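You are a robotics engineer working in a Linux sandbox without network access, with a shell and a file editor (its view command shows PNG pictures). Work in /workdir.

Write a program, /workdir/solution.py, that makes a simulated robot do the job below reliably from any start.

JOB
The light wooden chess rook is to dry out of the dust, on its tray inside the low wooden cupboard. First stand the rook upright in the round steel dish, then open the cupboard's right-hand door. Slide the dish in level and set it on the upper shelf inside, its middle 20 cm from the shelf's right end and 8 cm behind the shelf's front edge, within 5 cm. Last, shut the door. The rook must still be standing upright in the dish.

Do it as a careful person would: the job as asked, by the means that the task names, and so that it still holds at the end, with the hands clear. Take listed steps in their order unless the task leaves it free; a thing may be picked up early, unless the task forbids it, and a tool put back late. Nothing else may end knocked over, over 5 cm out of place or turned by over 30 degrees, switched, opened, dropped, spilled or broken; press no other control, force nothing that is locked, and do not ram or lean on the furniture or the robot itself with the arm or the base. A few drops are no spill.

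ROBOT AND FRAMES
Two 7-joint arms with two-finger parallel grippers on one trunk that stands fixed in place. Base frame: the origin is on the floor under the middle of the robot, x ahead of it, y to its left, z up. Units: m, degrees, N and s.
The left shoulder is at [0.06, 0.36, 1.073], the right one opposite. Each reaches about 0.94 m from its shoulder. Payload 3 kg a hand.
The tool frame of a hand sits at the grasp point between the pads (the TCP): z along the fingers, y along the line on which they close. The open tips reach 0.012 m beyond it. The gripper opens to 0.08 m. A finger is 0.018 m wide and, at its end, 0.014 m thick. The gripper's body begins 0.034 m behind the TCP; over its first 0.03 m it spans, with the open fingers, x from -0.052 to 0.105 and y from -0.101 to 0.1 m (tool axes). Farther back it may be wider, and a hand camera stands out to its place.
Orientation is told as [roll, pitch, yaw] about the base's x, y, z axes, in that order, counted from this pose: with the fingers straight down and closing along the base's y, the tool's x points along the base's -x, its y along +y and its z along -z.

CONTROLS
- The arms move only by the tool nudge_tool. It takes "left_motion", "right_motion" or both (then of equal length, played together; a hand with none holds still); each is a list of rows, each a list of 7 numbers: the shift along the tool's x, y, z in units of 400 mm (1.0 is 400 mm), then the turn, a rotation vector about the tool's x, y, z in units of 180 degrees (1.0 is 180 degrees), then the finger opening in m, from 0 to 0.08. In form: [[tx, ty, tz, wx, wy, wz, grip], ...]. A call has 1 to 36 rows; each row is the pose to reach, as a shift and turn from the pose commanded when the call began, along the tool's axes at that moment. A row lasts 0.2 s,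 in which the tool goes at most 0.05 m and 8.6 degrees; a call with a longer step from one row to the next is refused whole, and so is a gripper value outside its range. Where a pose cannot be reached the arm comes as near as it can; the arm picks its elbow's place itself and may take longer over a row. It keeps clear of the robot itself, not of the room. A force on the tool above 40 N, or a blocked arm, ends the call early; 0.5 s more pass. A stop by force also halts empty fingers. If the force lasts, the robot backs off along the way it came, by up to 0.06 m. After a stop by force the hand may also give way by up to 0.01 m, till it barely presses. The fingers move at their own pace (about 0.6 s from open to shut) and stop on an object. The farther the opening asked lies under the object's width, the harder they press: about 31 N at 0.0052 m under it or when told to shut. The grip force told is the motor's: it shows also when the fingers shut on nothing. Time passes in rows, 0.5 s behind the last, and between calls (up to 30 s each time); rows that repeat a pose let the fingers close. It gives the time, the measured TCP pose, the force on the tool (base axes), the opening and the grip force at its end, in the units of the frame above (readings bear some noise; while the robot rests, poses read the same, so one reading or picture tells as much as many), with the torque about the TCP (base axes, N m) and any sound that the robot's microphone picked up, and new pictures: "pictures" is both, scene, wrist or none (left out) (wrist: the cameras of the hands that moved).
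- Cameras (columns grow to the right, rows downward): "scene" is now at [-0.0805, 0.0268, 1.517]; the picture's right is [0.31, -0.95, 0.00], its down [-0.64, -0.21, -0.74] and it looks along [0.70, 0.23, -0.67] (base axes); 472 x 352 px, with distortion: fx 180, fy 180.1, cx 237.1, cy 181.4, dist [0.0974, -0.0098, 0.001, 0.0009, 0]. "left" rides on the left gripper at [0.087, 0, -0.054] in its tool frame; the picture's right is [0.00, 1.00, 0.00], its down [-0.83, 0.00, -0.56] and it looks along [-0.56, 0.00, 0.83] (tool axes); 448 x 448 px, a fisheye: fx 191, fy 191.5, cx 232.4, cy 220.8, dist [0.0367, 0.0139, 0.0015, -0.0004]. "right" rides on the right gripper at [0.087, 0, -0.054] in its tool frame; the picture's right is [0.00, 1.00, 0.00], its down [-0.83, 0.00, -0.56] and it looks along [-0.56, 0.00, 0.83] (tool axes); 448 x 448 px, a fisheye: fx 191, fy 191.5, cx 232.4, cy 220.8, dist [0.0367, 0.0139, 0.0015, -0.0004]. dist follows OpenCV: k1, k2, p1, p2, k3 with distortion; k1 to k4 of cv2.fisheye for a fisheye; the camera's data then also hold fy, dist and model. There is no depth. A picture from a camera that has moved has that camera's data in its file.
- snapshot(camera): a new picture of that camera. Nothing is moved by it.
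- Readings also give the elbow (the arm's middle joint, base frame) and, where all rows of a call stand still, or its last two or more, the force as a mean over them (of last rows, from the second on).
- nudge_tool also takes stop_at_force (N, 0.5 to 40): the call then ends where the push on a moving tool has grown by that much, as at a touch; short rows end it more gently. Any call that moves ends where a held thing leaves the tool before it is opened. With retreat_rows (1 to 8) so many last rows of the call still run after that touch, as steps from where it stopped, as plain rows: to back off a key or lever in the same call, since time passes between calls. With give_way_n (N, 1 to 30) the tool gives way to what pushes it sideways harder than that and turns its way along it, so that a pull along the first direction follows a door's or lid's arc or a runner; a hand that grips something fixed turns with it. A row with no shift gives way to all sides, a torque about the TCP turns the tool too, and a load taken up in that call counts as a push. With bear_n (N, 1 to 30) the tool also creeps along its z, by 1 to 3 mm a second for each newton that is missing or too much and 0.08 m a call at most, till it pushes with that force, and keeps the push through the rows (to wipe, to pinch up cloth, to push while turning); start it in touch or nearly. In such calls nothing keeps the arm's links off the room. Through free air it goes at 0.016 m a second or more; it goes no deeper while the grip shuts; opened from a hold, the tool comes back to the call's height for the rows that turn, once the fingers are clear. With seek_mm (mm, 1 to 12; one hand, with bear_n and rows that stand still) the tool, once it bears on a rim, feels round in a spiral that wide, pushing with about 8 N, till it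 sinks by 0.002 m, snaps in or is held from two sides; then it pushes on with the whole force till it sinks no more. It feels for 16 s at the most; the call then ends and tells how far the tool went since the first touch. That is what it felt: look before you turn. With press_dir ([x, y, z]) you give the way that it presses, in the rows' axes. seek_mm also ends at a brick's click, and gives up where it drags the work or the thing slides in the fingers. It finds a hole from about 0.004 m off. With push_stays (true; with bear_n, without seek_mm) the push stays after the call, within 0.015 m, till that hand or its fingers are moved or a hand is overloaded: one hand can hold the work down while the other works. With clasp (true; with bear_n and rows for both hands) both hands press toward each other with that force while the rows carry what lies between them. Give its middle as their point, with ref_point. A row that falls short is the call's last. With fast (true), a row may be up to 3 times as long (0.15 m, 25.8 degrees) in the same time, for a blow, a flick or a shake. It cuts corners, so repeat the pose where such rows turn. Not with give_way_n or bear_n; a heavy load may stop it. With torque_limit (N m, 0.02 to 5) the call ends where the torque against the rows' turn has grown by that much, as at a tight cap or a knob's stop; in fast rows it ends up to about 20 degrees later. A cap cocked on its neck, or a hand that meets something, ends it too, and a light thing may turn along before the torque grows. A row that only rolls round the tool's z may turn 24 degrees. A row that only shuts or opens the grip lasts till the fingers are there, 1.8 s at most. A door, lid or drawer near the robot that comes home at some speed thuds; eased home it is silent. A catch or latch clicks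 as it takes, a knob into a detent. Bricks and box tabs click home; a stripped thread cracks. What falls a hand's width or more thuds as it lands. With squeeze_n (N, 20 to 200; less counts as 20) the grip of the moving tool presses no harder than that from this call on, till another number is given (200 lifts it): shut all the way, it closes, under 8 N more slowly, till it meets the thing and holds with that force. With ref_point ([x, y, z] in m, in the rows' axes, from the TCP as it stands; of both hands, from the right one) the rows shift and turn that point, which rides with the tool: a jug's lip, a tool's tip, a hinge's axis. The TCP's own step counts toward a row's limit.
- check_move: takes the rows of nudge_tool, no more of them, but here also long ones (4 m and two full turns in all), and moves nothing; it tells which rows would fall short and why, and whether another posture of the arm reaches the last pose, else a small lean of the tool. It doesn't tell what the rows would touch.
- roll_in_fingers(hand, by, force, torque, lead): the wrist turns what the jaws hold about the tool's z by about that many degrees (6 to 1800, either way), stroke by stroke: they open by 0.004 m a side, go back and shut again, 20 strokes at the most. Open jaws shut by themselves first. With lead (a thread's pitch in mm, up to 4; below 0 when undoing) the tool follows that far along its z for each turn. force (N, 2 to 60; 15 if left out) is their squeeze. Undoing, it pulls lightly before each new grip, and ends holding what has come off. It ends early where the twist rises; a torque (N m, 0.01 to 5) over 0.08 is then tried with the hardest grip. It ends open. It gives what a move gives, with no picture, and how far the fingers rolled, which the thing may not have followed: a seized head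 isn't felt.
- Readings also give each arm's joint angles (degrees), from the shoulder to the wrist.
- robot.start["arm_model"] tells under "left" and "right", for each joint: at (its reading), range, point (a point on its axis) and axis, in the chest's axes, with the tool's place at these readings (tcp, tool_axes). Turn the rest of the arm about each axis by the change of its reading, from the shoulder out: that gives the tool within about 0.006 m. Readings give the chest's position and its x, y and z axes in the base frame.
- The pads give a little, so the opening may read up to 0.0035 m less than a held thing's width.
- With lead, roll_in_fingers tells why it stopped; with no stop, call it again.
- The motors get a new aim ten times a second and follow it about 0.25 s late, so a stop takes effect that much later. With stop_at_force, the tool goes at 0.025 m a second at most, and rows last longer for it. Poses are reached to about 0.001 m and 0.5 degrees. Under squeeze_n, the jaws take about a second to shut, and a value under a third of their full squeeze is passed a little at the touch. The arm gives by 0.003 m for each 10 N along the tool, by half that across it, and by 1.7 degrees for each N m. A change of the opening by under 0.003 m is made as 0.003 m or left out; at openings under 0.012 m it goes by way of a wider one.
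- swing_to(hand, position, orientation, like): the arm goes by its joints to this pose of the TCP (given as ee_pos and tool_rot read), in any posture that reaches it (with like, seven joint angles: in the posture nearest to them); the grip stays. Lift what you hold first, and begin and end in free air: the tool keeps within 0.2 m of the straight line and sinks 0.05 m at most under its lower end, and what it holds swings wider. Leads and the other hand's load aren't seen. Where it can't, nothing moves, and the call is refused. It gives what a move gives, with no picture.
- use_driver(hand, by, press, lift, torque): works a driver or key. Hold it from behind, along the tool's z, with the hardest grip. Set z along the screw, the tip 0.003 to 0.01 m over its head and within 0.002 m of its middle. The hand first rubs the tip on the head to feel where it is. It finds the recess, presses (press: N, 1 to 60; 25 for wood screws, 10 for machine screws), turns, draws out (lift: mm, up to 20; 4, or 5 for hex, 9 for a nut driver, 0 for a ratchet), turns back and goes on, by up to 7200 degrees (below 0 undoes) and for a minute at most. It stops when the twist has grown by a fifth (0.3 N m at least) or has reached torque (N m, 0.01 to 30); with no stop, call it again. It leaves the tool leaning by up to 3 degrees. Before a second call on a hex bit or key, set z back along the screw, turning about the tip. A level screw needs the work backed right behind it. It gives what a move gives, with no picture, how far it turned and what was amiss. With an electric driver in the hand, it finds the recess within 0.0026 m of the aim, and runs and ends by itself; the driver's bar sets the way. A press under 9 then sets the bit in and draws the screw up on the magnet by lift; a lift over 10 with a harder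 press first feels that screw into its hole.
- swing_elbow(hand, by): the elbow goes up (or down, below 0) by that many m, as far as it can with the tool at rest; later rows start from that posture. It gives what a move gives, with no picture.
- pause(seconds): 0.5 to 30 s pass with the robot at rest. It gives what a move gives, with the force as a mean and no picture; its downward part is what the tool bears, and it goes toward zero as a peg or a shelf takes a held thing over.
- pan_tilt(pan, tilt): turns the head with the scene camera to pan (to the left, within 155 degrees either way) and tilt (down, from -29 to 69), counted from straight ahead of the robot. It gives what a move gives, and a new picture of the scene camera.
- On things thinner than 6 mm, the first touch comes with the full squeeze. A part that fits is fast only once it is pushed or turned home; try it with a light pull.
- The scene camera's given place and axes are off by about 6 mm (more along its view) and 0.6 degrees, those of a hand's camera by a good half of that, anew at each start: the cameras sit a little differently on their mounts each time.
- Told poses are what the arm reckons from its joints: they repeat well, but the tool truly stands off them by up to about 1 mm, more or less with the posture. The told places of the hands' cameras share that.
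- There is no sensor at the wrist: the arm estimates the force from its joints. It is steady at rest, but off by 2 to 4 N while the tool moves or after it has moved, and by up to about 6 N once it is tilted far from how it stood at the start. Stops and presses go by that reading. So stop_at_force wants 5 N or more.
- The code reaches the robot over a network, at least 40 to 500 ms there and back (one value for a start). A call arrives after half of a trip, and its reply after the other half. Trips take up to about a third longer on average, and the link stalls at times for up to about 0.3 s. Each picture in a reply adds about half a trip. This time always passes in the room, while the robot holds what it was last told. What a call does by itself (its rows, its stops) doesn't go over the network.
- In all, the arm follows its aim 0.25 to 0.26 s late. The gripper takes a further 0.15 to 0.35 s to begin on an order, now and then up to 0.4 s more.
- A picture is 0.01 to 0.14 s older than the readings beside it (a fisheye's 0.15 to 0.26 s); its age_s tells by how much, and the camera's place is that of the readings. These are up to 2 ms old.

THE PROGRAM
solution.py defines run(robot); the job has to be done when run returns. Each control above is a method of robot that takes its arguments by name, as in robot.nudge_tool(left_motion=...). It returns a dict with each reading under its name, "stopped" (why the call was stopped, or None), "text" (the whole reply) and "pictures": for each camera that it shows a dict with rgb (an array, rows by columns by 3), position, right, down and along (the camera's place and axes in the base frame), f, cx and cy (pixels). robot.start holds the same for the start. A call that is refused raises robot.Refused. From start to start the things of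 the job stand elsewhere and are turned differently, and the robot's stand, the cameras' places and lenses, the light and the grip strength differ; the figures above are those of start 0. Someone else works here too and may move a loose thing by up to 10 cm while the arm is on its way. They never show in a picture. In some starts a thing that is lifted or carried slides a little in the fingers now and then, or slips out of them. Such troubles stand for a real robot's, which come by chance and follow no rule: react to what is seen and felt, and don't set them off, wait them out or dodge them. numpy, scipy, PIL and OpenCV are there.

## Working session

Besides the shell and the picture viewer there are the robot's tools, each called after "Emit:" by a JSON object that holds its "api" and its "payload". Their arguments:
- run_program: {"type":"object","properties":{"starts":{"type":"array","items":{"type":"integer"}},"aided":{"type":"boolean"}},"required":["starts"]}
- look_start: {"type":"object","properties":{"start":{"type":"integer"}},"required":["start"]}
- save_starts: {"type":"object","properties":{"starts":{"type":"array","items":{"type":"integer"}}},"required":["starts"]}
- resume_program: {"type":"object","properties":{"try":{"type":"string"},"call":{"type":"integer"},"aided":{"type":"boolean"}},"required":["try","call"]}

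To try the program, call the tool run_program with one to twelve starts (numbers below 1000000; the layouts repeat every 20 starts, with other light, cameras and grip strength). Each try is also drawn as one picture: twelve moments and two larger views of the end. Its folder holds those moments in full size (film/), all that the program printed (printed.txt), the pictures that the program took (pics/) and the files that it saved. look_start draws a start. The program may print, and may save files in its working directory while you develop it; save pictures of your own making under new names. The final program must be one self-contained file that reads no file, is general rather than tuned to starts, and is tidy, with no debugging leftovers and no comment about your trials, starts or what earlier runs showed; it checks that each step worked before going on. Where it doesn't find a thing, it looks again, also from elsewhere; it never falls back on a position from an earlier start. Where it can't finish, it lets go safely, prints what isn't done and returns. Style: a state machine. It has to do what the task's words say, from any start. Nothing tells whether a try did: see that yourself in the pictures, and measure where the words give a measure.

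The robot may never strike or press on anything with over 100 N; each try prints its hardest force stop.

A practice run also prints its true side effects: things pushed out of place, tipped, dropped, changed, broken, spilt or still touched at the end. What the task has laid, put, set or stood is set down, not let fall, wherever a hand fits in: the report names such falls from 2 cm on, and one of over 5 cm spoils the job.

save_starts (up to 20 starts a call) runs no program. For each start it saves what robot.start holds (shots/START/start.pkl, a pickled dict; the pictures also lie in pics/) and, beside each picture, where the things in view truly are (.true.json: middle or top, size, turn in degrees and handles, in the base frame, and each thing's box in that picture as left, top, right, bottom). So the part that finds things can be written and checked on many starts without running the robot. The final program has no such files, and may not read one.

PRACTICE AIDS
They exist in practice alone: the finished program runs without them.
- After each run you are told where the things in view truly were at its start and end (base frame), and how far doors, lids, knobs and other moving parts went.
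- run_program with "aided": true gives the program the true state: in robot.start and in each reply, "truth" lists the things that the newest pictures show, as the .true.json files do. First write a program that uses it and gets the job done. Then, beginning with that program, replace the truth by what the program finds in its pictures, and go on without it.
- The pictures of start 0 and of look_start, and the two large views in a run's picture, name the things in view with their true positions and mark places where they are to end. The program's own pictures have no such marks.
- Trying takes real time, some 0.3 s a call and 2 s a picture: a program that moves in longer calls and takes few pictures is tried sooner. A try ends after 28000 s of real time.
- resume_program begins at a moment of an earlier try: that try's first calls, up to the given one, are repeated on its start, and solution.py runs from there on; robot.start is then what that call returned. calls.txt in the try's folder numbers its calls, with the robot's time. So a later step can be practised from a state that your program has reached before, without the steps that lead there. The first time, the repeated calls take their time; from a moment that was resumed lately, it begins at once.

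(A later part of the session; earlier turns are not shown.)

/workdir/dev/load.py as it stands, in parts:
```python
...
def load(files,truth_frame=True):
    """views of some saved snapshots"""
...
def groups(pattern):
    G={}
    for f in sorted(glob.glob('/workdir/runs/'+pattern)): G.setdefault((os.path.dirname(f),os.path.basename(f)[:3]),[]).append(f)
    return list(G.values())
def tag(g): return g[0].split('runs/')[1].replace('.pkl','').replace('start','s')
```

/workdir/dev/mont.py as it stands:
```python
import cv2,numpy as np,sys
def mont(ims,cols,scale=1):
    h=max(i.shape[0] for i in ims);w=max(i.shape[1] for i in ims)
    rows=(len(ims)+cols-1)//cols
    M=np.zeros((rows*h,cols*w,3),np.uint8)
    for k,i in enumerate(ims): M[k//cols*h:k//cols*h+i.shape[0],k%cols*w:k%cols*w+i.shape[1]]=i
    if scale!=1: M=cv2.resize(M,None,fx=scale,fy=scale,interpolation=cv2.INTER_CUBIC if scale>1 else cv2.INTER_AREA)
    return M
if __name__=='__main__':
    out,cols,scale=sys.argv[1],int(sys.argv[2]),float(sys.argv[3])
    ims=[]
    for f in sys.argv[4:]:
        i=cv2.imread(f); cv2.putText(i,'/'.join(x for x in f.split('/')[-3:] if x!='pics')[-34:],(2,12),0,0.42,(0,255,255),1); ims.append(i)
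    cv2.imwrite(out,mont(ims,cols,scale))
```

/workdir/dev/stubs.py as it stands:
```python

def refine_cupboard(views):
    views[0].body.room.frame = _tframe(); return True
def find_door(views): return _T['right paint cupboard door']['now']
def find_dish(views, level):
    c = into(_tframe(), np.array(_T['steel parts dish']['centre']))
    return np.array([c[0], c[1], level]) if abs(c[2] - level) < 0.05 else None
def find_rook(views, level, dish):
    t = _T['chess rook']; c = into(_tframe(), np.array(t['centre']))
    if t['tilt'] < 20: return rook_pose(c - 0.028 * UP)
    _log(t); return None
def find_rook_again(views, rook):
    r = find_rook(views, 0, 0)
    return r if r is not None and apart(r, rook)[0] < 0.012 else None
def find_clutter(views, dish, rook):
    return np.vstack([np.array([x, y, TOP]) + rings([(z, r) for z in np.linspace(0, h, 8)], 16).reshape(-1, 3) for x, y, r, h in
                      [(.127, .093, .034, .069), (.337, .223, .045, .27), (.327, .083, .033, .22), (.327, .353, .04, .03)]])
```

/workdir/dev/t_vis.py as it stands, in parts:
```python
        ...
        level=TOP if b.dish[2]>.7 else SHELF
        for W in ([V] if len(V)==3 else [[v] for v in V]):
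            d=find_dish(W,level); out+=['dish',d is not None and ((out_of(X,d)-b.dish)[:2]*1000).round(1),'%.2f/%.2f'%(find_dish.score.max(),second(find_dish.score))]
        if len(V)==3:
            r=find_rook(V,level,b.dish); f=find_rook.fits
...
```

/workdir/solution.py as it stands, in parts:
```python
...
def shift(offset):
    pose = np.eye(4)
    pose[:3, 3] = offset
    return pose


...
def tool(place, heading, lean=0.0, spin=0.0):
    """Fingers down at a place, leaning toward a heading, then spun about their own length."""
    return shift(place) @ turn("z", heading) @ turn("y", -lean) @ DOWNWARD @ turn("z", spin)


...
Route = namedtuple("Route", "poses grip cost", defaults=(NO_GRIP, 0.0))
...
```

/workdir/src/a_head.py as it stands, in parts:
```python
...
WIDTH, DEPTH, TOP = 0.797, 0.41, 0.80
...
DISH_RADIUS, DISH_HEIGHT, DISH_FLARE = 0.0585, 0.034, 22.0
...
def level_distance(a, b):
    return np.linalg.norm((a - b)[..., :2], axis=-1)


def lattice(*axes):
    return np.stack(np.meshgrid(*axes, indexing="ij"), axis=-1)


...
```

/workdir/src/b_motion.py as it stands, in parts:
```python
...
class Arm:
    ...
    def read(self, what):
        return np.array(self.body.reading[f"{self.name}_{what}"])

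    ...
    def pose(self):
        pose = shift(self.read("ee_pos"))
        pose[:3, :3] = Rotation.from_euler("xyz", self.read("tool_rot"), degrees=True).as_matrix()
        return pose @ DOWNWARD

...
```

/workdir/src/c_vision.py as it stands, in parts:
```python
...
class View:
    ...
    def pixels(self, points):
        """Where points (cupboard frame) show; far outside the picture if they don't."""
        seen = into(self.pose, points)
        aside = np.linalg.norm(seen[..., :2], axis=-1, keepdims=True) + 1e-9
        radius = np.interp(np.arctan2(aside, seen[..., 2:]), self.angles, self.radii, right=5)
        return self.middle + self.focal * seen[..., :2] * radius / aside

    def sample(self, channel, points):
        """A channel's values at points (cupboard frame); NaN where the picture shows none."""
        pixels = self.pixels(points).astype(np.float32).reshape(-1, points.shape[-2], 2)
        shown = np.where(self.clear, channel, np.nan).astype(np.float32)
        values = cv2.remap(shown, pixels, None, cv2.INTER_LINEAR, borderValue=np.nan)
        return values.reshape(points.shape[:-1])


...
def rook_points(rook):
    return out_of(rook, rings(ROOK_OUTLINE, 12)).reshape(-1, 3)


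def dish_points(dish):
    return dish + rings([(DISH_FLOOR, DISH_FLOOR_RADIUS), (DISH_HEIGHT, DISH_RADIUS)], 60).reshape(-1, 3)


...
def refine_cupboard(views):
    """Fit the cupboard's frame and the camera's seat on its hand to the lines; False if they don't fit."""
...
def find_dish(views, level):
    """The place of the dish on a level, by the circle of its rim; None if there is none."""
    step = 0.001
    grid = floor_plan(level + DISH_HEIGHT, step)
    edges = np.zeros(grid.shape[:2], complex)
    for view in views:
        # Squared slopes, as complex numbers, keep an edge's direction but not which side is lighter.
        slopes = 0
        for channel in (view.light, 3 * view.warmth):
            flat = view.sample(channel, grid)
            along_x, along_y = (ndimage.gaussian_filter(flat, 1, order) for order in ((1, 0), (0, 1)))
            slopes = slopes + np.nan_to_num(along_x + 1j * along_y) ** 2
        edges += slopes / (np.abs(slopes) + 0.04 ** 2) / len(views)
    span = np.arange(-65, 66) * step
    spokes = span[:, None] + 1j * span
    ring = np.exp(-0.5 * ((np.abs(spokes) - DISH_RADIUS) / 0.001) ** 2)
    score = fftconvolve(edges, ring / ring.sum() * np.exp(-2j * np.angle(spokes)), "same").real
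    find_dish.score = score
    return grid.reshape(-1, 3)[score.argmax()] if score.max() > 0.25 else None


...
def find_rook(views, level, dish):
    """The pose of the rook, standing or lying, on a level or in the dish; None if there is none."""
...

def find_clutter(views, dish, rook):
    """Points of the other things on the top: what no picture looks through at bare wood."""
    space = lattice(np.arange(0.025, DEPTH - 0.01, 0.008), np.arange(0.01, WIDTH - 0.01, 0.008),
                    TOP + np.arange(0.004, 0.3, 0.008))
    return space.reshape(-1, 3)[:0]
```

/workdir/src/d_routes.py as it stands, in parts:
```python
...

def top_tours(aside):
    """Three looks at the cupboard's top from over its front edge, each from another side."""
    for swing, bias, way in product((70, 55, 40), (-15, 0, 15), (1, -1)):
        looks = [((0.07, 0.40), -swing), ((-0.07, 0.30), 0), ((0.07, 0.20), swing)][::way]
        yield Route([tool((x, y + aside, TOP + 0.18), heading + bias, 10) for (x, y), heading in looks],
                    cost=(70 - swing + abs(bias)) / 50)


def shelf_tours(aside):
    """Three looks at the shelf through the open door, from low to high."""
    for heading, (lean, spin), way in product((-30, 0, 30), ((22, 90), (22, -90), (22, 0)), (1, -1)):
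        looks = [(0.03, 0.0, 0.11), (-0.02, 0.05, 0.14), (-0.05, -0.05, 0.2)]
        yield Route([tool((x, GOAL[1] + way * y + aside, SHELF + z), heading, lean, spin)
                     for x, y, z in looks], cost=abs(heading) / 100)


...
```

```bash
cd /workdir && python - <<'EOF'
p='/workdir/src/c_vision.py'; s=open(p).read()
s=s[:s.index("def find_clutter")]+'''def find_clutter(views, dish, rook):
    """Points of the other things on the top: all that no picture looks through at bare wood."""
    space = lattice(np.arange(0.035, DEPTH - 0.01, 0.007), np.arange(0.015, WIDTH - 0.01, 0.007),
                    TOP + np.arange(0.003, 0.3, 0.007))
    solid = np.ones(space.shape[:3], bool)
    for view in views:
        usual = np.nanmedian(view.sample(view.warmth, space[:, :space.shape[1] // 2, 0]))
        bare = ndimage.binary_opening(np.abs(view.warmth - usual) < 0.07, iterations=2)
        for points in (dish_points(dish), rook_points(rook)):
            bare = cv2.fillConvexPoly(np.uint8(bare), cv2.convexHull(np.int32(view.pixels(points))), 0)
        solid &= ~(view.sample(bare, space) > 0.5)
    solid = np.logical_and.accumulate(solid, axis=2)
    known = cKDTree(np.vstack([dish_points(dish), rook_points(rook)])[:, :2])
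    solid[(known.query(space[:, :, 0, :2])[0] < 0.015) | (level_distance(space[:, :, 0], dish) < DISH_RADIUS)] = False
    find_clutter.height = solid.sum(axis=2) * 0.007
    return space[solid]
'''
open(p,'w').write(s)
EOF
cat > dev/t_clut.py <<'EOF'
from load import *
ims=[]
for g in groups(sys.argv[1])[:int(sys.argv[2])]:
    b,V=load(g,False)
    if b.room.door<3: refine_cupboard(V)
    d=find_dish(V,TOP); r=find_rook(V,TOP,d)
    t=time.time(); P=find_clutter(V,d,r); print(tag(g),len(P),'%.1f'%(time.time()-t))
    G=lattice(np.arange(.42,0,-.002),np.arange(.8,0,-.002),[TOP])[:,:,0]
    if 'all' in sys.argv:
        for v in V:
            ims.append(np.nan_to_num(np.stack([v.sample(v.rgb[...,c],G) for c in (2,1,0)],-1)).astype(np.uint8))
    H=np.zeros(G.shape[:2],np.uint8)
    for p in P[np.argsort(P[:,2])]: cv2.circle(H,(int((.8-p[1])/.002),int((.42-p[0])/.002)),2,int(min(255,30+(p[2]-TOP)*1000)),-1)
    H=cv2.applyColorMap(H,cv2.COLORMAP_TURBO)
    for p in np.vstack([dish_points(d),rook_points(r)]): cv2.circle(H,(int((.8-p[1])/.002),int((.42-p[0])/.002)),0,(255,255,255),-1)
    ims.append(H)
cv2.imwrite('m1.png',mont(ims,4))
EOF
cd dev && python t_clut.py '011*/v*survey.pkl' 5 all
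```

```text
011_s0/v02_01_survey 79011 0.1
011_s0/v04_05_survey 82648 0.1
011_s0/v06_10_survey 74903 0.1
011_s0/v08_13_survey 76535 0.1
011_s0/v10_17_survey 76626 0.1
```

View /workdir/dev/m1.png

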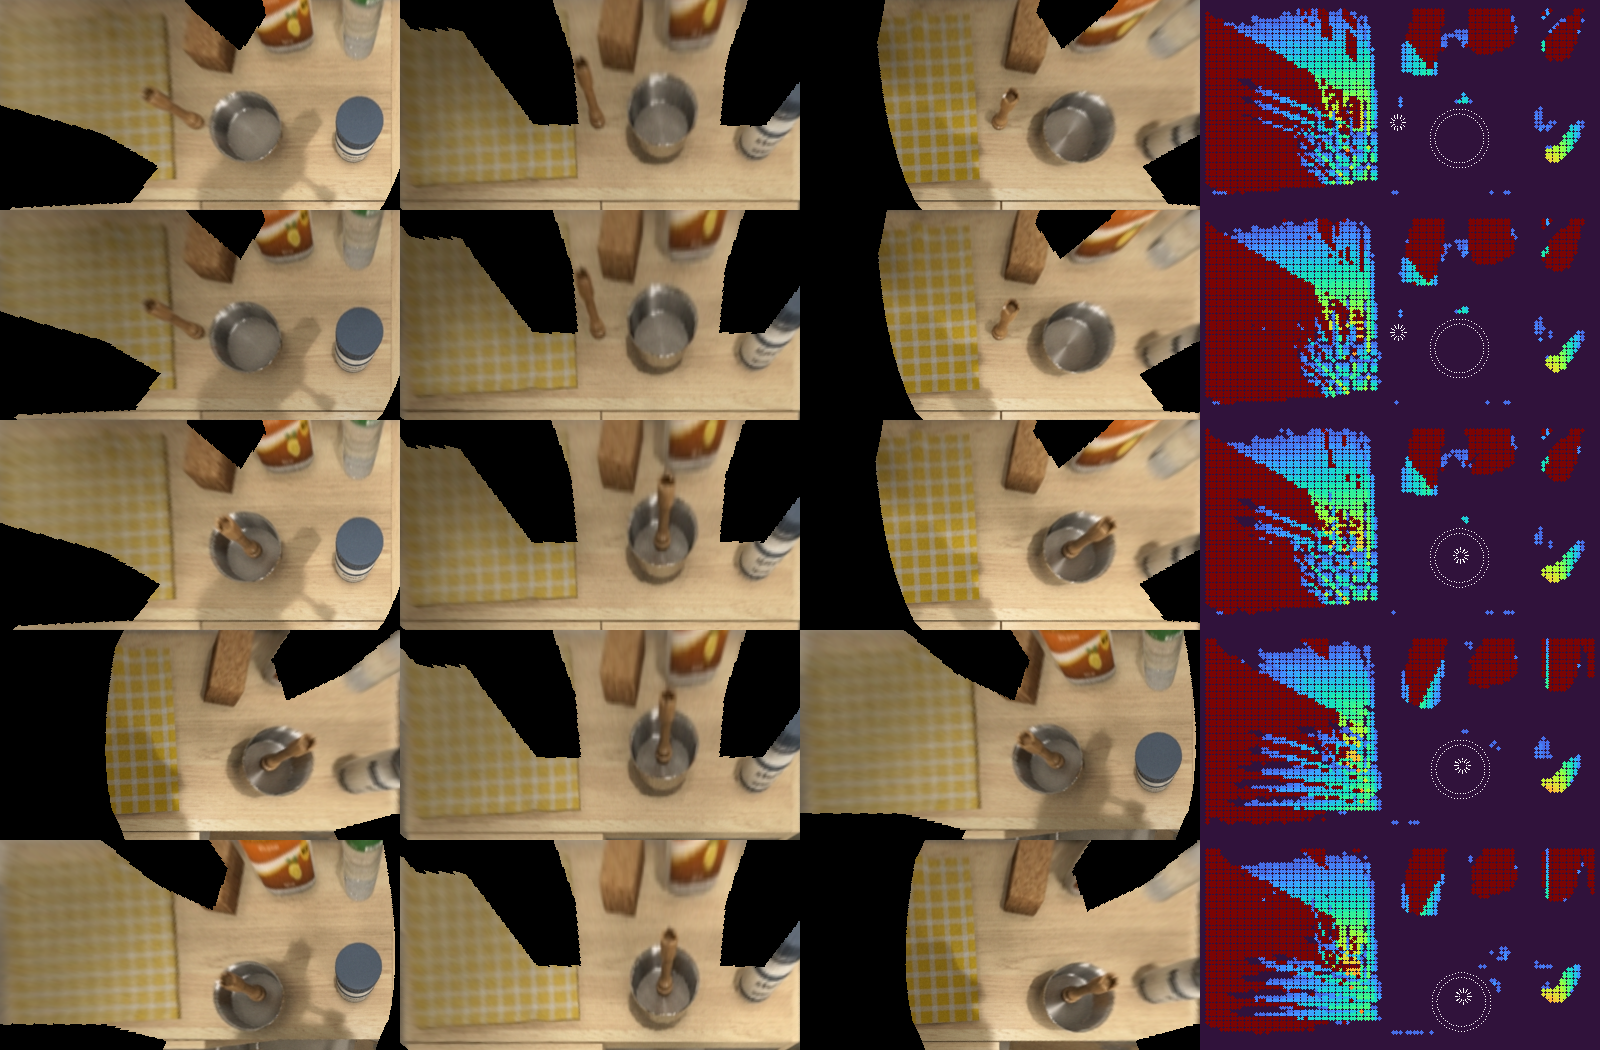

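```bash
cd /workdir && python - <<'EOF'
p='/workdir/src/d_routes.py'; s=open(p).read()
old=s[s.index("def top_tours"):s.index("def shelf_tours")]
new='''def top_tours(aside):
    """Three pairs of looks at the cupboard's top from over its front edge, each from another side."""
    for swing, bias, way in product((70, 55, 40), (-15, 0, 15), (1, -1)):
        looks = [(0.05, 0.40, -swing, 10), (-0.04, 0.30, 0, 20), (0.05, 0.20, swing, 10)]
        poses = [tool((x, y + aside, TOP + 0.19), heading + bias, lean) @ shift((0.5 * step, step, 0))
                 for x, y, heading, lean in looks for step in (-0.018, 0.018)]
        yield Route(poses[::way], cost=(70 - swing + abs(bias)) / 50)


'''
s=s.replace(old,new); open(p,'w').write(s)
EOF
sed -n '/^def find_clutter/,$p' dev/stubs.py > dev/stub_clutter.py
cat src/*.py dev/wrap.py dev/stub_clutter.py > solution.py
```

```text
(no output)
```

Emit:
{"api": "run_program", "payload": {"starts": [1,3,8,9,12,19], "aided": true}}

```text
start 1: the program ran to its end; ended at 623 s after 407 calls; force stops 0; side effects: rook tipped; picture: runs/012_start1/film.png
truly, at the start (base frame, m): chess rook middle [0.586, 0.568, 0.828], turned -100.0 degrees; parts dish top [0.692, 0.465, 0.814], turned 37.0 degrees; right paint cupboard door middle [0.627, 0.309, 0.441], turned to 0.0 degrees (shut 0.0, open 108.0); steel parts dish middle [0.692, 0.465, 0.817], turned 37.0 degrees; duster middle [0.479, 0.744, 0.803], its own corners [[0.254, 0.73, 0.803], [0.491, 0.518, 0.803], [0.703, 0.757, 0.804], [0.467, 0.967, 0.806]], 100% lying open; spray bottle trigger middle [0.811, 0.58, 1.025], turned to -0.0 degrees (shut 0.0, open 20.0); lid middle [0.785, 0.318, 0.863], turned -30.0 degrees
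truly, at the end (base frame, m): chess rook middle [0.708, 0.495, 0.838], turned -145.0 degrees; parts dish top [0.691, 0.466, 0.814], turned 35.0 degrees; right paint cupboard door middle [0.627, 0.309, 0.441], turned to 0.0 degrees (shut 0.0, open 108.0); steel parts dish middle [0.691, 0.466, 0.817], turned 35.0 degrees; lid middle [0.785, 0.318, 0.863], turned -30.0 degrees; white paint pot middle [0.785, 0.318, 0.833], turned -30.0 degrees; spray bottle trigger middle [0.811, 0.58, 1.025], turned to -0.0 degrees (shut 0.0, open 20.0); spray bottle middle [0.841, 0.559, 0.935], turned -35.0 degrees; water bottle middle [0.933, 0.453, 0.906], turned -45.0 degrees; sanding block middle [0.742, 0.643, 0.815], turned 35.0 degrees
truly, parts that move: right paint cupboard door turns from 0 (shut) to 108 (open) degrees: 0 at the start, 0 to 0 on the way, 0 at the end; spray bottle trigger turns from 0 (shut) to 20 (open) degrees: -0 at the start, -0 to -0 on the way, -0 at the end; left paint cupboard door turns from 0 (shut) to 108 (open) degrees: 0 at the start, 0 to 0 on the way, 0 at the end
move_rook: the dish is no longer where it was
move_rook: the dish is no longer where it was
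move_rook: stopped in row 5 (left hand): the held thing left the tool; the commanded pose is now the measured one
move_rook: the dish is no longer where it was
move_rook: the dish is no longer where it was
move_rook: stopped in row 16 (left hand): the held thing left the tool; the commanded pose is now the measured one
right_rook: the fingers met something on their way
right_rook: the fingers met something on their way
right_rook: the fingers met something on their way
right_rook: the fingers met something on their way
right_rook: neither arm can make the move
right_rook: the rook is no longer where it was
right_rook: the fingers met something on their way
right_rook: neither arm can make the move
right_rook: the rook is no longer where it was
Not done: stand the rook in the dish; set the dish on the shelf.

start 3: the program ran to its end; ended at 369 s after 215 calls; force stops 0; side effects: rook was dropped, not set down; chess rook was let fall 6 cm into its place; picture: runs/012_start3/film.png
truly, at the start (base frame, m): chess rook middle [0.469, 0.429, 0.828], turned -52.0 degrees; parts dish top [0.546, 0.356, 0.814], turned -36.0 degrees; right paint cupboard door middle [0.52, 0.204, 0.441], turned to 0.0 degrees (shut 0.0, open 108.0); steel parts dish middle [0.546, 0.356, 0.817], turned -36.0 degrees; spray bottle trigger middle [0.705, 0.474, 1.025], turned to -0.0 degrees (shut 0.0, open 20.0); spray bottle middle [0.735, 0.453, 0.935], turned -35.0 degrees; lid middle [0.679, 0.212, 0.863], turned -30.0 degrees; sanding block middle [0.636, 0.538, 0.815], turned 35.0 degrees; white paint pot middle [0.679, 0.212, 0.833], turned -30.0 degrees; lid middle [0.827, 0.347, 1.01], turned -45.0 degrees; motor lead plug middle [0.861, -0.092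, 0.852], turned -45.0 degrees; duster middle [0.373, 0.638, 0.803], its own corners [[0.147, 0.624, 0.803], [0.385, 0.413, 0.803], [0.597, 0.651, 0.804], [0.36, 0.861, 0.806]], 100% lying open; motor lead middle [0.782, -0.247, 0.811]; water bottle middle [0.827, 0.347, 0.906], turned -45.0 degrees; left outlet switch middle [0.916, -0.139, 0.844], turned to -12.0 degrees (shut -12.0, open 12.0)
truly, at the end (base frame, m): chess rook middle [0.548, 0.367, 0.842], turned -52.0 degrees; parts dish top [0.546, 0.356, 0.814], turned -36.0 degrees; right paint cupboard door middle [0.492, -0.059, 0.441], turned to 82.8 degrees (shut 0.0, open 108.0); steel parts dish middle [0.546, 0.356, 0.817], turned -36.0 degrees; lid middle [0.679, 0.212, 0.863], turned -30.0 degrees; white paint pot middle [0.679, 0.212, 0.833], turned -30.0 degrees; spray bottle middle [0.735, 0.453, 0.935], turned -35.0 degrees; water bottle middle [0.827, 0.347, 0.906], turned -45.0 degrees; sanding block middle [0.636, 0.538, 0.815], turned 35.0 degrees
truly, parts that move: right paint cupboard door turns from 0 (shut) to 108 (open) degrees: 0 at the start, 0 to 82.8 on the way, 82.8 at the end; spray bottle trigger turns from 0 (shut) to 20 (open) degrees: -0 at the start, -0 to -0 on the way, -0 at the end; left outlet switch turns from -12 (shut) to 12 (open) degrees: -12 at the start, -12 to -12 on the way, -12 at the end; left paint cupboard door turns from 0 (shut) to 108 (open) degrees: 0 at the start, 0 to 0 on the way, 0 at the end
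move_rook: the rook is no longer where it was
stow_dish: the dish is no longer where it was
stow_dish: the dish is no longer where it was
stow_dish: the dish is no longer where it was
stow_dish: the dish is no longer where it was
stow_dish: the dish is no longer where it was
stow_dish: the dish is no longer where it was
Not done: set the dish on the shelf; shut the door.

start 8: the program ran to its end; ended at 555 s after 298 calls; force stops 0; side effects: rook tipped; picture: runs/012_start8/film.png
truly, at the start (base frame, m): chess rook middle [0.605, 0.737, 0.828], turned -106.0 degrees; parts dish top [0.732, 0.632, 0.814], turned 64.0 degrees; right paint cupboard door middle [0.662, 0.486, 0.441], turned to 0.0 degrees (shut 0.0, open 108.0); steel parts dish middle [0.732, 0.632, 0.817], turned 64.0 degrees
truly, at the end (base frame, m): chess rook middle [0.631, 0.783, 0.814], turned -81.0 degrees; parts dish top [0.732, 0.632, 0.814], turned 64.0 degrees; right paint cupboard door middle [0.662, 0.486, 0.441], turned to 0.0 degrees (shut 0.0, open 108.0); steel parts dish middle [0.732, 0.632, 0.817], turned 64.0 degrees; top paint cupboard shelf top [0.668, 0.775, 0.449], turned -45.0 degrees; lid middle [0.82, 0.495, 0.863], turned -30.0 degrees; white paint pot middle [0.82, 0.495, 0.833], turned -30.0 degrees; lid middle [0.968, 0.63, 1.01], turned -45.0 degrees; spray bottle middle [0.877, 0.736, 0.935], turned -35.0 degrees; water bottle middle [0.968, 0.63, 0.906], turned -45.0 degrees; sanding block middle [0.777, 0.821, 0.815], turned 35.0 degrees
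truly, parts that move: right paint cupboard door turns from 0 (shut) to 108 (open) degrees: 0 at the start, 0 to 0 on the way, 0 at the end; spray bottle trigger turns from 0 (shut) to 20 (open) degrees: -0 at the start, -0 to -0 on the way, -0 at the end; left paint cupboard door turns from 0 (shut) to 108 (open) degrees: 0 at the start, 0 to 0 on the way, 0 at the end
move_rook: the dish is no longer where it was
move_rook: the dish is no longer where it was
move_rook: stopped in row 6 (left hand): the held thing left the tool; the commanded pose is now the measured one
right_rook: the rook is no longer where it was
right_rook: the rook is no longer where it was
right_rook: the rook is no longer where it was
right_rook: the rook is no longer where it was
right_rook: the rook is no longer where it was
right_rook: the rook is no longer where it was
right_rook: the rook is no longer where it was
right_rook: the rook is no longer where it was
right_rook: the rook is no longer where it was
Not done: stand the rook in the dish; set the dish on the shelf.

start 9: the program ran to its end; ended at 479 s after 264 calls; force stops 0; side effects: none; picture: runs/012_start9/film.png
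truly, at the start (base frame, m): chess rook middle [0.542, 0.459, 0.828], turned -95.0 degrees; parts dish top [0.639, 0.385, 0.814], turned 72.0 degrees; right paint cupboard door middle [0.627, 0.239, 0.441], turned to 0.0 degrees (shut 0.0, open 108.0); steel parts dish middle [0.639, 0.385, 0.817], turned 72.0 degrees; duster middle [0.479, 0.673, 0.803], its own corners [[0.254, 0.659, 0.803], [0.491, 0.448, 0.803], [0.703, 0.686, 0.804], [0.467, 0.897, 0.806]], 100% lying open; lid middle [0.785, 0.247, 0.863], turned -30.0 degrees; white paint pot middle [0.785, 0.247, 0.833], turned -30.0 degrees; spray bottle trigger middle [0.811, 0.509, 1.025], turned to -0.0 degrees (shut 0.0, open 20.0)
truly, at the end (base frame, m): chess rook middle [0.543, 0.457, 0.828], turned -99.0 degrees; parts dish top [0.639, 0.385, 0.814], turned 72.0 degrees; right paint cupboard door middle [0.627, 0.239, 0.441], turned to 0.0 degrees (shut 0.0, open 108.0); steel parts dish middle [0.639, 0.385, 0.817], turned 72.0 degrees; lid middle [0.785, 0.247, 0.863], turned -30.0 degrees; sanding block middle [0.742, 0.573, 0.815], turned 35.0 degrees; white paint pot middle [0.785, 0.247, 0.833], turned -30.0 degrees; duster middle [0.479, 0.673, 0.803], its own corners [[0.254, 0.659, 0.803], [0.491, 0.448, 0.803], [0.703, 0.686, 0.804], [0.467, 0.897, 0.806]], 100% lying open; spray bottle middle [0.841, 0.488, 0.935], turned -35.0 degrees; lid middle [0.933, 0.382, 1.01], turned -45.0 degrees; water bottle middle [0.933, 0.382, 0.906], turned -45.0 degrees
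truly, parts that move: right paint cupboard door turns from 0 (shut) to 108 (open) degrees: 0 at the start, 0 to 0 on the way, 0 at the end; spray bottle trigger turns from 0 (shut) to 20 (open) degrees: -0 at the start, -0 to -0 on the way, -0 at the end
move_rook: the dish is no longer where it was
move_rook: the dish is no longer where it was
move_rook: the dish is no longer where it was
move_rook: the dish is no longer where it was
move_rook: the dish is no longer where it was
move_rook: the dish is no longer where it was
move_rook: the dish is no longer where it was
move_rook: the dish is no longer where it was
Not done: stand the rook in the dish; set the dish on the shelf.

start 12: the program ran to its end; ended at 425 s after 272 calls; force stops 0; side effects: rook tipped; picture: runs/012_start12/film.png
truly, at the start (base frame, m): chess rook middle [0.598, 0.486, 0.828], turned -105.0 degrees; parts dish top [0.624, 0.348, 0.814], turned 63.0 degrees; right paint cupboard door middle [0.591, 0.203, 0.441], turned to 0.0 degrees (shut 0.0, open 108.0); steel parts dish middle [0.624, 0.348, 0.817], turned 63.0 degrees; duster middle [0.444, 0.637, 0.803], its own corners [[0.218, 0.624, 0.803], [0.456, 0.412, 0.803], [0.668, 0.651, 0.804], [0.431, 0.861, 0.806]], 100% lying open; spray bottle trigger middle [0.776, 0.474, 1.025], turned to -0.0 degrees (shut 0.0, open 20.0); sanding block middle [0.707, 0.537, 0.815], turned 35.0 degrees; spray bottle middle [0.806, 0.453, 0.935], turned -35.0 degrees; lid middle [0.75, 0.212, 0.863], turned -30.0 degrees; white paint pot middle [0.75, 0.212, 0.833], turned -30.0 degrees
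truly, at the end (base frame, m): chess rook middle [0.668, 0.421, 0.814], turned -49.0 degrees; parts dish top [0.624, 0.348, 0.814], turned 63.0 degrees; right paint cupboard door middle [0.591, 0.203, 0.441], turned to 0.0 degrees (shut 0.0, open 108.0); steel parts dish middle [0.624, 0.348, 0.817], turned 63.0 degrees; spray bottle trigger middle [0.776, 0.474, 1.025], turned to -0.0 degrees (shut 0.0, open 20.0); lid middle [0.75, 0.212, 0.863], turned -30.0 degrees; duster middle [0.444, 0.637, 0.803], its own corners [[0.218, 0.624, 0.803], [0.456, 0.412, 0.803], [0.668, 0.651, 0.804], [0.431, 0.861, 0.806]], 100% lying open; white paint pot middle [0.75, 0.212, 0.833], turned -30.0 degrees; sanding block middle [0.713, 0.541, 0.815], turned 33.0 degrees; spray bottle middle [0.806, 0.453, 0.935], turned -35.0 degrees; lid middle [0.898, 0.346, 1.01], turned -45.0 degrees; water bottle middle [0.898, 0.346, 0.906], turned -45.0 degrees
truly, parts that move: right paint cupboard door turns from 0 (shut) to 108 (open) degrees: 0 at the start, 0 to 0 on the way, 0 at the end; spray bottle trigger turns from 0 (shut) to 20 (open) degrees: -0 at the start, -0 to -0 on the way, -0 at the end
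move_rook: stopped in row 4 (left hand): the held thing left the tool; the commanded pose is now the measured one
move_rook: the dish is no longer where it was
right_rook: the rook is no longer where it was
right_rook: the rook is no longer where it was
right_rook: the rook is no longer where it was
right_rook: the rook is no longer where it was
right_rook: the rook is no longer where it was
right_rook: the rook is no longer where it was
right_rook: the rook is no longer where it was
right_rook: the rook is no longer where it was
right_rook: the rook is no longer where it was
right_rook: the rook is no longer where it was
Not done: stand the rook in the dish; set the dish on the shelf.

start 19: the program ran to its end; ended at 363 s after 235 calls; force stops 0; side effects: none; picture: runs/012_start19/film.png
truly, at the start (base frame, m): chess rook middle [0.668, -0.022, 0.828], turned -127.0 degrees; parts dish top [0.756, -0.126, 0.814], turned 5.0 degrees; right paint cupboard door middle [0.612, -0.224, 0.441], turned to 0.0 degrees (shut 0.0, open 108.0); steel parts dish middle [0.756, -0.126, 0.817], turned 5.0 degrees; lid middle [0.73, -0.33, 0.863], turned -75.0 degrees
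truly, at the end (base frame, m): chess rook middle [0.667, -0.09, 0.828], turned -104.0 degrees; parts dish top [0.756, -0.126, 0.814], turned 5.0 degrees; right paint cupboard door middle [0.612, -0.224, 0.441], turned to 0.0 degrees (shut 0.0, open 108.0); steel parts dish middle [0.756, -0.126, 0.817], turned 5.0 degrees; lid middle [0.73, -0.33, 0.863], turned -75.0 degrees; white paint pot middle [0.73, -0.33, 0.833], turned -75.0 degrees; spray bottle trigger middle [0.934, -0.164, 1.025], turned to -0.0 degrees (shut 0.0, open 20.0); lid middle [0.93, -0.34, 1.01], turned -90.0 degrees; spray bottle middle [0.94, -0.2, 0.935], turned -80.0 degrees; water bottle middle [0.93, -0.34, 0.906], turned -90.0 degrees; sanding block middle [0.93, -0.07, 0.815], turned -10.0 degrees
truly, parts that move: right paint cupboard door turns from 0 (shut) to 108 (open) degrees: 0 at the start, 0 to 0 on the way, 0 at the end; spray bottle trigger turns from 0 (shut) to 20 (open) degrees: -0 at the start, -0 to -0 on the way, -0 at the end
move_rook: the dish is no longer where it was
move_rook: the rook is no longer where it was
move_rook: the dish is no longer where it was
move_rook: the dish is no longer where it was
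move_rook: the dish is no longer where it was
move_rook: the dish is no longer where it was
move_rook: the dish is no longer where it was
move_rook: the dish is no longer where it was
Not done: stand the rook in the dish; set the dish on the shelf.
```

```bash
cd /workdir && cat > dev/lg.sh <<'EOF'
#!/bin/bash
# lg.sh run from to
sed 's/array//g; s/  */ /g; s/stopped in row/STOP/; s/; the commanded pose.*//; s/the force on the tool changed by as much as was asked/touch/; s/[()]//g' /workdir/runs/$1/log.txt | awk -v a=$2 -v b=$3 '/^==/{k=$2} k>=a&&k<=b' | cut -c1-200
EOF
chmod +x dev/lg.sh; dev/lg.sh 012_start3 5 5; cd dev; python t_vis.py '012*/v0[2-5]*.pkl' shake; python t_vis.py '012_start3/v09*.pkl'
```

```text
== 5 move_rook
 swing l 0 t 57.8 [0.1042 0.2909 1.0106] F [-0.2, -0.9, -0.7] w 0.0801 0.0 q [-37 -16 40 143 10 44 39] 
 swing l 0 t 60.3 [0.1317 0.3954 0.9072] F [0.1, -1.9, 1.1] w 0.0801 0.0 q [-10 -6 1 153 0 32 -25] 
 nudge l 2 t 61.8 [0.1317 0.3957 0.9071] F [0.1, -1.9, 1.0] w 0.0459 0.1 q [-10 -6 1 153 0 32 -24] 
 nudge l 2 t 63.0 [0.1317 0.3957 0.9072] F [0.2, -1.9, 0.9] w 0.0459 0.1 q [-10 -6 1 153 0 32 -24] 
 snap 14 [[0.1322, 0.3953, 0.828 ], 0, [0.1351, 0.2892, 0.817 ], 0] 0.0
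 nudge l 2 t 64.5 [0.1335 0.3946 0.8818] F [-1.2, -1.3, 0.6] w 0.0459 0.1 q [-10 -1 1 153 0 28 -24] 
 nudge l 9 t 67.1 [0.1338 0.3944 0.8468] F [-0.3, -0.5, 0.8] w 0.0459 0.2 q [-10 5 1 153 0 22 -25] 
 nudge l 2 t 69.4 [0.1338 0.3944 0.8469] F [-0.3, -0.5, 0.8] w 0.0246 21.0 q [-10 5 1 153 0 22 -25] 
 nudge l 5 t 71.2 [0.1339 0.3943 0.9242] F [1.0, -0.4, -0.8] w 0.0246 20.6 q [-10 -8 1 152 0 36 -25] 
 nudge l 7 t 73.3 [0.1413 0.2911 0.9234] F [-0.6, -1.0, -0.6] w 0.0246 20.3 q [ -6 3 6 139 0 38 -15] 
 snap 15 [[0.1407, 0.292 , 0.905 ], 0, [0.1351, 0.2892, 0.817 ], 0] 0.0
 nudge l 3 t 75.2 [0.1449 0.2955 0.959 ] F [-0.3, -1.0, -0.9] w 0.0246 20.7 q [ -6 -1 5 138 0 43 -16] 
 nudge l 4 t 76.7 [0.145 0.2944 0.9362] F [-1.0, -0.8, -0.8] w 0.0246 20.6 q [ -6 2 5 138 -1 40 -15] 
 nudge l 13 t 80.1 [0.1452 0.2946 0.9244] F [-0.8, -1.2, -0.8] w 0.0246 20.9 q [ -6 3 5 139 0 38 -16] 
 nudge l 2 t 81.6 [0.145 0.2946 0.9244] F [-0.8, -1.3, -0.5] w 0.0456 0.1 q [ -6 3 5 139 0 38 -16] 
 nudge l 6 t 83.6 [0.1447 0.2951 0.9892] F [0.2, -1.3, -0.5] w 0.0456 0.1 q [ -6 -4 5 136 1 48 -17] 
 cpu 0.9 dish [0.135 0.291 0.834] rook [0.1316, 0.3956, 0.8 ], [0., 0., 1.] door 0.0 plan 'left', 0.67, False
012_s1/v02_01_survey frame True [ 2.3 -3.   0.3] [ 0.2  2.5 -1. ] [-0.07 -0.07 -0.32] door 0.0 0.0 dish [-0.5  0.8] 0.81/0.47 dish [ 0.5 -0.2] 0.82/0.43 dish [-2.5 -0.2] 0.64/0.39 dish [ 0.5 -1.2] 0.69/0.40 dish [-1.5  1.8] 0.78/0.37 dish [-1.5 -0.2] 0.80/0.41 1.4s
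012_s1/v03_07_move_rook dish [ 0.5 -0.2] 0.48/0.27 dish [ 3.5 -2.1] 0.73/0.40 again [ 1.2 -2.5  0. ] 0.94 0.2s
012_s1/v04_09_survey frame True [ 1.4 -2.8  0.1] [1.2 1.9 2.3] [-0.05 -0.22 -0.27] door 0.0 0.0 dish [-3.5  2.5] 0.79/0.41 dish [-2.5  2.5] 0.78/0.48 dish [-2.5  0.5] 0.70/0.38 dish [-5.5  2.5] 0.64/0.40 dish [-2.5  0.5] 0.85/0.52 dish [-3.5  0.5] 0.82/0.47 1.3s
012_s1/v05_15_move_rook dish [1.5 4.4] 0.74/0.40 dish [1.5 1.4] 0.74/0.33 again [1.5 0.6 0. ] 0.91 0.2s
012_s12/v02_01_survey frame True [ 0.8 -1.   0.1] [0.5 1.7 3.4] [ 0.06 -0.   -0.04] door 0.0 0.0 dish [1.  0.6] 0.76/0.43 dish [1.  0.6] 0.78/0.43 dish [ 1.1 -0.4] 0.65/0.39 dish [ 1.1 -0.4] 0.68/0.44 dish [1.  0.6] 0.72/0.42 dish [0.  0.6] 0.76/0.43 1.3s
012_s12/v03_07_move_rook dish [2.1 0.5] 0.63/0.34 again [0.2 0.7 0. ] 0.84 0.1s
012_s12/v04_08_survey frame True [ 0. -1.  0.] [0.2 1.6 2.8] [0.03 0.03 0.08] door 0.0 0.0 dish [0.6 0.4] 0.75/0.41 dish [0.6 0.4] 0.77/0.45 dish [ 0.6 -0.6] 0.66/0.42 dish [ 0.6 -0.6] 0.69/0.44 dish [ 1.6 -0.6] 0.72/0.43 dish [ 0.6 -0.6] 0.75/0.42 1.2s
012_s12/v05_14_move_rook dish [1.9 1.2] 0.64/0.34 dish [1.9 1.2] 0.70/0.38 again [ 0.1 -0.5  0. ] 0.86 0.2s
012_s19/v02_01_survey frame True [-0.4  0.2 -0.2] [-0.1  0.3 -0.5] [ 0.22 -0.36 -0.08] door 0.0 0.0 dish [1.4 2.8] 0.73/0.46 dish [1.4 1.8] 0.74/0.46 dish [0.4 0.8] 0.65/0.39 dish [ 0.4 -0.2] 0.69/0.38 dish [1.4 0.8] 0.74/0.40 dish [ 0.4 -0.2] 0.77/0.43 1.2s
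012_s19/v03_07_move_rook dish [1.4 0.8] 0.34/0.26 dish [3.4 2.8] 0.69/0.37 again [2.7 2.  0. ] 0.93 0.2s
012_s19/v04_09_survey frame True [-0.3  0.4 -0.1] [-1.9 -0.9 -0.8] [ 0.12 -0.04 -0.02] door 0.0 0.0 dish [1.  1.2] 0.74/0.41 dish [1.  2.2] 0.73/0.38 dish [1.  0.2] 0.70/0.40 dish [-1.   2.2] 0.65/0.41 dish [1.  2.2] 0.75/0.45 dish [0.  1.2] 0.75/0.46 1.2s
012_s19/v05_15_move_rook dish [-0.7  0.9] 0.33/0.25 again False 0.14 0.1s
012_s3/v02_01_survey frame True [ 0.8 -0.3  0.1] [ 2.3 -1.6  4.6] [ 0.12 -0.18 -0.14] door 0.0 0.0 dish [0.  0.8] 0.82/0.45 dish [1.  0.8] 0.79/0.44 dish [-1.   0.8] 0.75/0.41 dish [0.  0.8] 0.75/0.41 dish [1.  1.8] 0.80/0.45 dish [0.  1.8] 0.79/0.46 1.3s
012_s3/v03_07_move_rook dish [3.3 3.1] 0.72/0.47 again [0.  2.9 0. ] 0.93 0.1s
012_s3/v04_08_survey frame True [-0.1  0.1 -0. ] [ 1.8 -2.2  4.4] [ 0.01 -0.11  0.02] door 0.0 0.0 dish [-0.1  0.9] 0.81/0.43 dish [0.9 1.9] 0.78/0.44 dish [-0.1 -0.1] 0.73/0.40 dish [0.9 0.9] 0.72/0.41 dish [0.9 1.9] 0.79/0.44 dish [0.9 1.9] 0.78/0.47 1.2s
012_s3/v05_14_move_rook dish [1.9 1.8] 0.57/0.32 dish [ 3.9 -0.2] 0.67/0.36 again [ 1.5 -0.6  0. ] 0.91 0.2s
012_s8/v02_01_survey frame True [ 0.6 -1.6 -0. ] [ 0.2  3.5 -4.7] [ 0.11 -0.22 -0.08] door 0.0 0.0 dish [-0.1 -0.2] 0.75/0.40 dish [-0.1 -0.2] 0.68/0.36 dish [-1.1 -0.2] 0.68/0.43 dish [-1.1 -0.2] 0.64/0.40 dish [-0.1  0.8] 0.80/0.46 dish [-1.1 -0.2] 0.78/0.47 1.2s
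012_s8/v03_07_move_rook dish [0.8 0.8] 0.78/0.39 dish [2.8 0.8] 0.71/0.44 again [0.9 0.9 0. ] 0.92 0.2s
012_s8/v04_09_survey frame True [ 1.  -2.1  0.1] [-0.3  3.3 -4.8] [ 0.1  -0.15 -0.16] door 0.0 0.0 dish [-1.1 -0.4] 0.79/0.47 dish [-1.1  0.6] 0.80/0.46 dish [-1.1 -0.4] 0.65/0.38 dish [-0.1 -0.4] 0.70/0.40 dish [-0.1 -0.4] 0.71/0.40 dish [-0.1  0.6] 0.71/0.37 1.3s
012_s8/v05_15_move_rook dish [1.9 0.6] 0.80/0.42 dish [2.9 0.6] 0.71/0.43 again [1.2 0.1 0. ] 0.92 0.2s
012_s9/v02_01_survey frame True [-0.3 -1.7 -0. ] [-2.   2.6 -2. ] [-0.1  -0.   -0.05] door 0.0 0.0 dish [0.8 0.9] 0.77/0.47 dish [-0.2  0.9] 0.78/0.48 dish [-0.2 -0.1] 0.71/0.39 dish [ 0.8 -0.1] 0.72/0.42 dish [ 0.8 -1.1] 0.76/0.39 dish [ 0.8 -1.1] 0.78/0.46 1.2s
012_s9/v03_07_move_rook dish [-0.2 -0.2] 0.54/0.32 dish [ 2.8 -1.2] 0.71/0.35 again [ 0.4 -1.1  0. ] 0.93 0.2s
012_s9/v04_09_survey frame True [-0.8 -1.2 -0.1] [-1.5  2.7 -2.2] [-0.11 -0.06  0.04] door 0.0 0.0 dish [0.9 0.1] 0.76/0.43 dish [0.9 1.1] 0.77/0.46 dish [0.9 0.1] 0.67/0.41 dish [0.9 0.1] 0.72/0.40 dish [ 0.9 -0.9] 0.78/0.40 dish [ 0.9 -0.9] 0.78/0.46 1.2s
012_s9/v05_15_move_rook dish [-0.1  0.1] 0.55/0.32 dish [ 2.9 -1.9] 0.71/0.33 again [ 0.6 -1.   0. ] 0.93 0.2s
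012_s3/v09_28_stow_dish dish [1.2 0.8] 0.63/0.35 0.1s
```

```bash
cd /workdir && sed -i 's/return grid.reshape(-1, 3)\[score.argmax()\] if/return grid.reshape(-1, 3)[score.argmax()] - DISH_HEIGHT * UP if/' src/c_vision.py && sed -i 's/for W in (\[V\] if len(V)==3/for W in ([V] if len(V)>=3/; s/        if len(V)==3:/        if len(V)>=3:/' dev/t_vis.py && for r in 8 12 1; do grep -E "^==|cpu" runs/012_start$r/log.txt | sed 's/array//g; s/  */ /g; s/[()]//g' | paste - - | awk '/right_rook/{n++} n>=1&&n<=2' | cut -c1-200; done; cd dev; python - <<'EOF'
from load import *
ims=[]
for r in (8,12,1):
    G=groups(f'012_start{r}/v*.pkl'); k=[i for i,g in enumerate(G) if 'right_rook' in g[0]][0]
    b,V=load(G[k-1][::2]+G[k][:1]); print(b.rookc,b.tilt,b.dish)
    for v in V:
        im=v.rgb[...,::-1].copy()
        for p in v.pixels(rook_points(V[-1].d['rook'])): cv2.circle(im,tuple(np.int32(p.round())),0,(0,255,0),-1)
        ims.append(im)
cv2.imwrite('m1.png',mont(ims,4))
EOF
```

```text
== 9 right_rook	 cpu 0.5 dish [0.16 0.254 0.834] rook [0.1739, 0.3869, 0.8155], [ 0.9874, 0.1459, -0.061 ] door 0.0 plan 'left', 0.38, False
== 10 survey	 cpu 2.6 dish [0.157 0.257 0.834] rook [0.219 , 0.4196, 0.8155], [-0.9277, 0.3682, -0.061 ] door 0.0 plan 'left', 0.41, False
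== 11 right_rook	 cpu 0.6 dish [0.157 0.257 0.834] rook [0.219 , 0.4196, 0.8155], [-0.9277, 0.3682, -0.061 ] door 0.0 plan 'left', 0.68, False
== 12 survey	 cpu 2.8 dish [0.16 0.254 0.834] rook [0.2228, 0.4199, 0.8155], [-0.9301, 0.3622, -0.061 ] door 0.0 plan 'left', 0.54, False
== 7 right_rook	 cpu 0.6 dish [0.135 0.28 0.834] rook [0.2973, 0.3883, 0.8155], [-0.1798, -0.9818, -0.061 ] door 0.0 plan 'left', 0.67, False
== 8 survey	 cpu 2.6 dish [0.135 0.28 0.834] rook [0.2969, 0.3879, 0.8155], [-0.1848, -0.9809, -0.061 ] door 0.0 plan 'left', 1.26, False
== 9 right_rook	 cpu 0.6 dish [0.135 0.28 0.834] rook [0.2969, 0.3879, 0.8155], [-0.1848, -0.9809, -0.061 ] door 0.0 plan 'left', 0.61, False
== 10 survey	 cpu 2.7 dish [0.135 0.28 0.834] rook [0.2966, 0.3879, 0.8155], [-0.2165, -0.9744, -0.061 ] door 0.0 plan 'left', 1.28, False
== 9 right_rook	 cpu 0.6 dish [0.161 0.267 0.834] rook [0.1517, 0.436 , 0.8155], [ 0.0843, 0.9946, -0.061 ] door 0.0 plan 'left', 0.6, False
== 10 survey	 cpu 2.7 dish [0.161 0.267 0.834] rook [0.1407, 0.5095, 0.8 ], [0., 0., 1.] door 0.0 plan 'left', 0.67, False
== 11 move_rook	 cpu 1.0 dish [0.161 0.267 0.834] rook [0.1407, 0.5095, 0.8 ], [0., 0., 1.] door 0.0 plan 'left', 0.3, False
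== 12 survey	 cpu 2.6 dish [0.161 0.267 0.834] rook [0.1409, 0.51 , 0.8 ], [0., 0., 1.] door 0.0 plan 'left', 0.59, False
== 13 move_rook	 cpu 0.9 dish [0.161 0.267 0.834] rook [0.1409, 0.51 , 0.8 ], [0., 0., 1.] door 0.0 plan 'left', 0.3, False
== 14 survey	 cpu 2.5 dish [0.162 0.267 0.834] rook [0.1409, 0.5081, 0.8 ], [0., 0., 1.] door 0.0 plan 'left', 0.57, False
== 15 move_rook	 cpu 0.8 dish [0.162 0.267 0.834] rook [0.1409, 0.5081, 0.8 ], [0., 0., 1.] door 0.0 plan 'left', 0.3, False
== 16 survey	 cpu 2.8 dish [0.162 0.267 0.834] rook [0.1736, 0.271 , 0.8295], [ 0.9873, 0.147 , -0.061 ] door 0.0 plan 'left', 0.62, False
== 17 right_rook	 cpu 0.4 dish [0.162 0.267 0.834] rook [0.1736, 0.271 , 0.8295], [ 0.9873, 0.147 , -0.061 ] door 0.0 plan 'left', 3.25, True
== 18 survey	 cpu 2.6 dish [0.162 0.267 0.834] rook [0.1733, 0.2703, 0.8295], [ 0.9901, 0.1264, -0.061 ] door 0.0 plan 'left', 0.67, False
[0.203 0.39  0.814] 93 [0.162 0.252 0.8  ]
[0.217 0.299 0.814] 93 [0.134 0.279 0.8  ]
[0.156 0.465 0.816] 89 [0.165 0.263 0.8  ]
```

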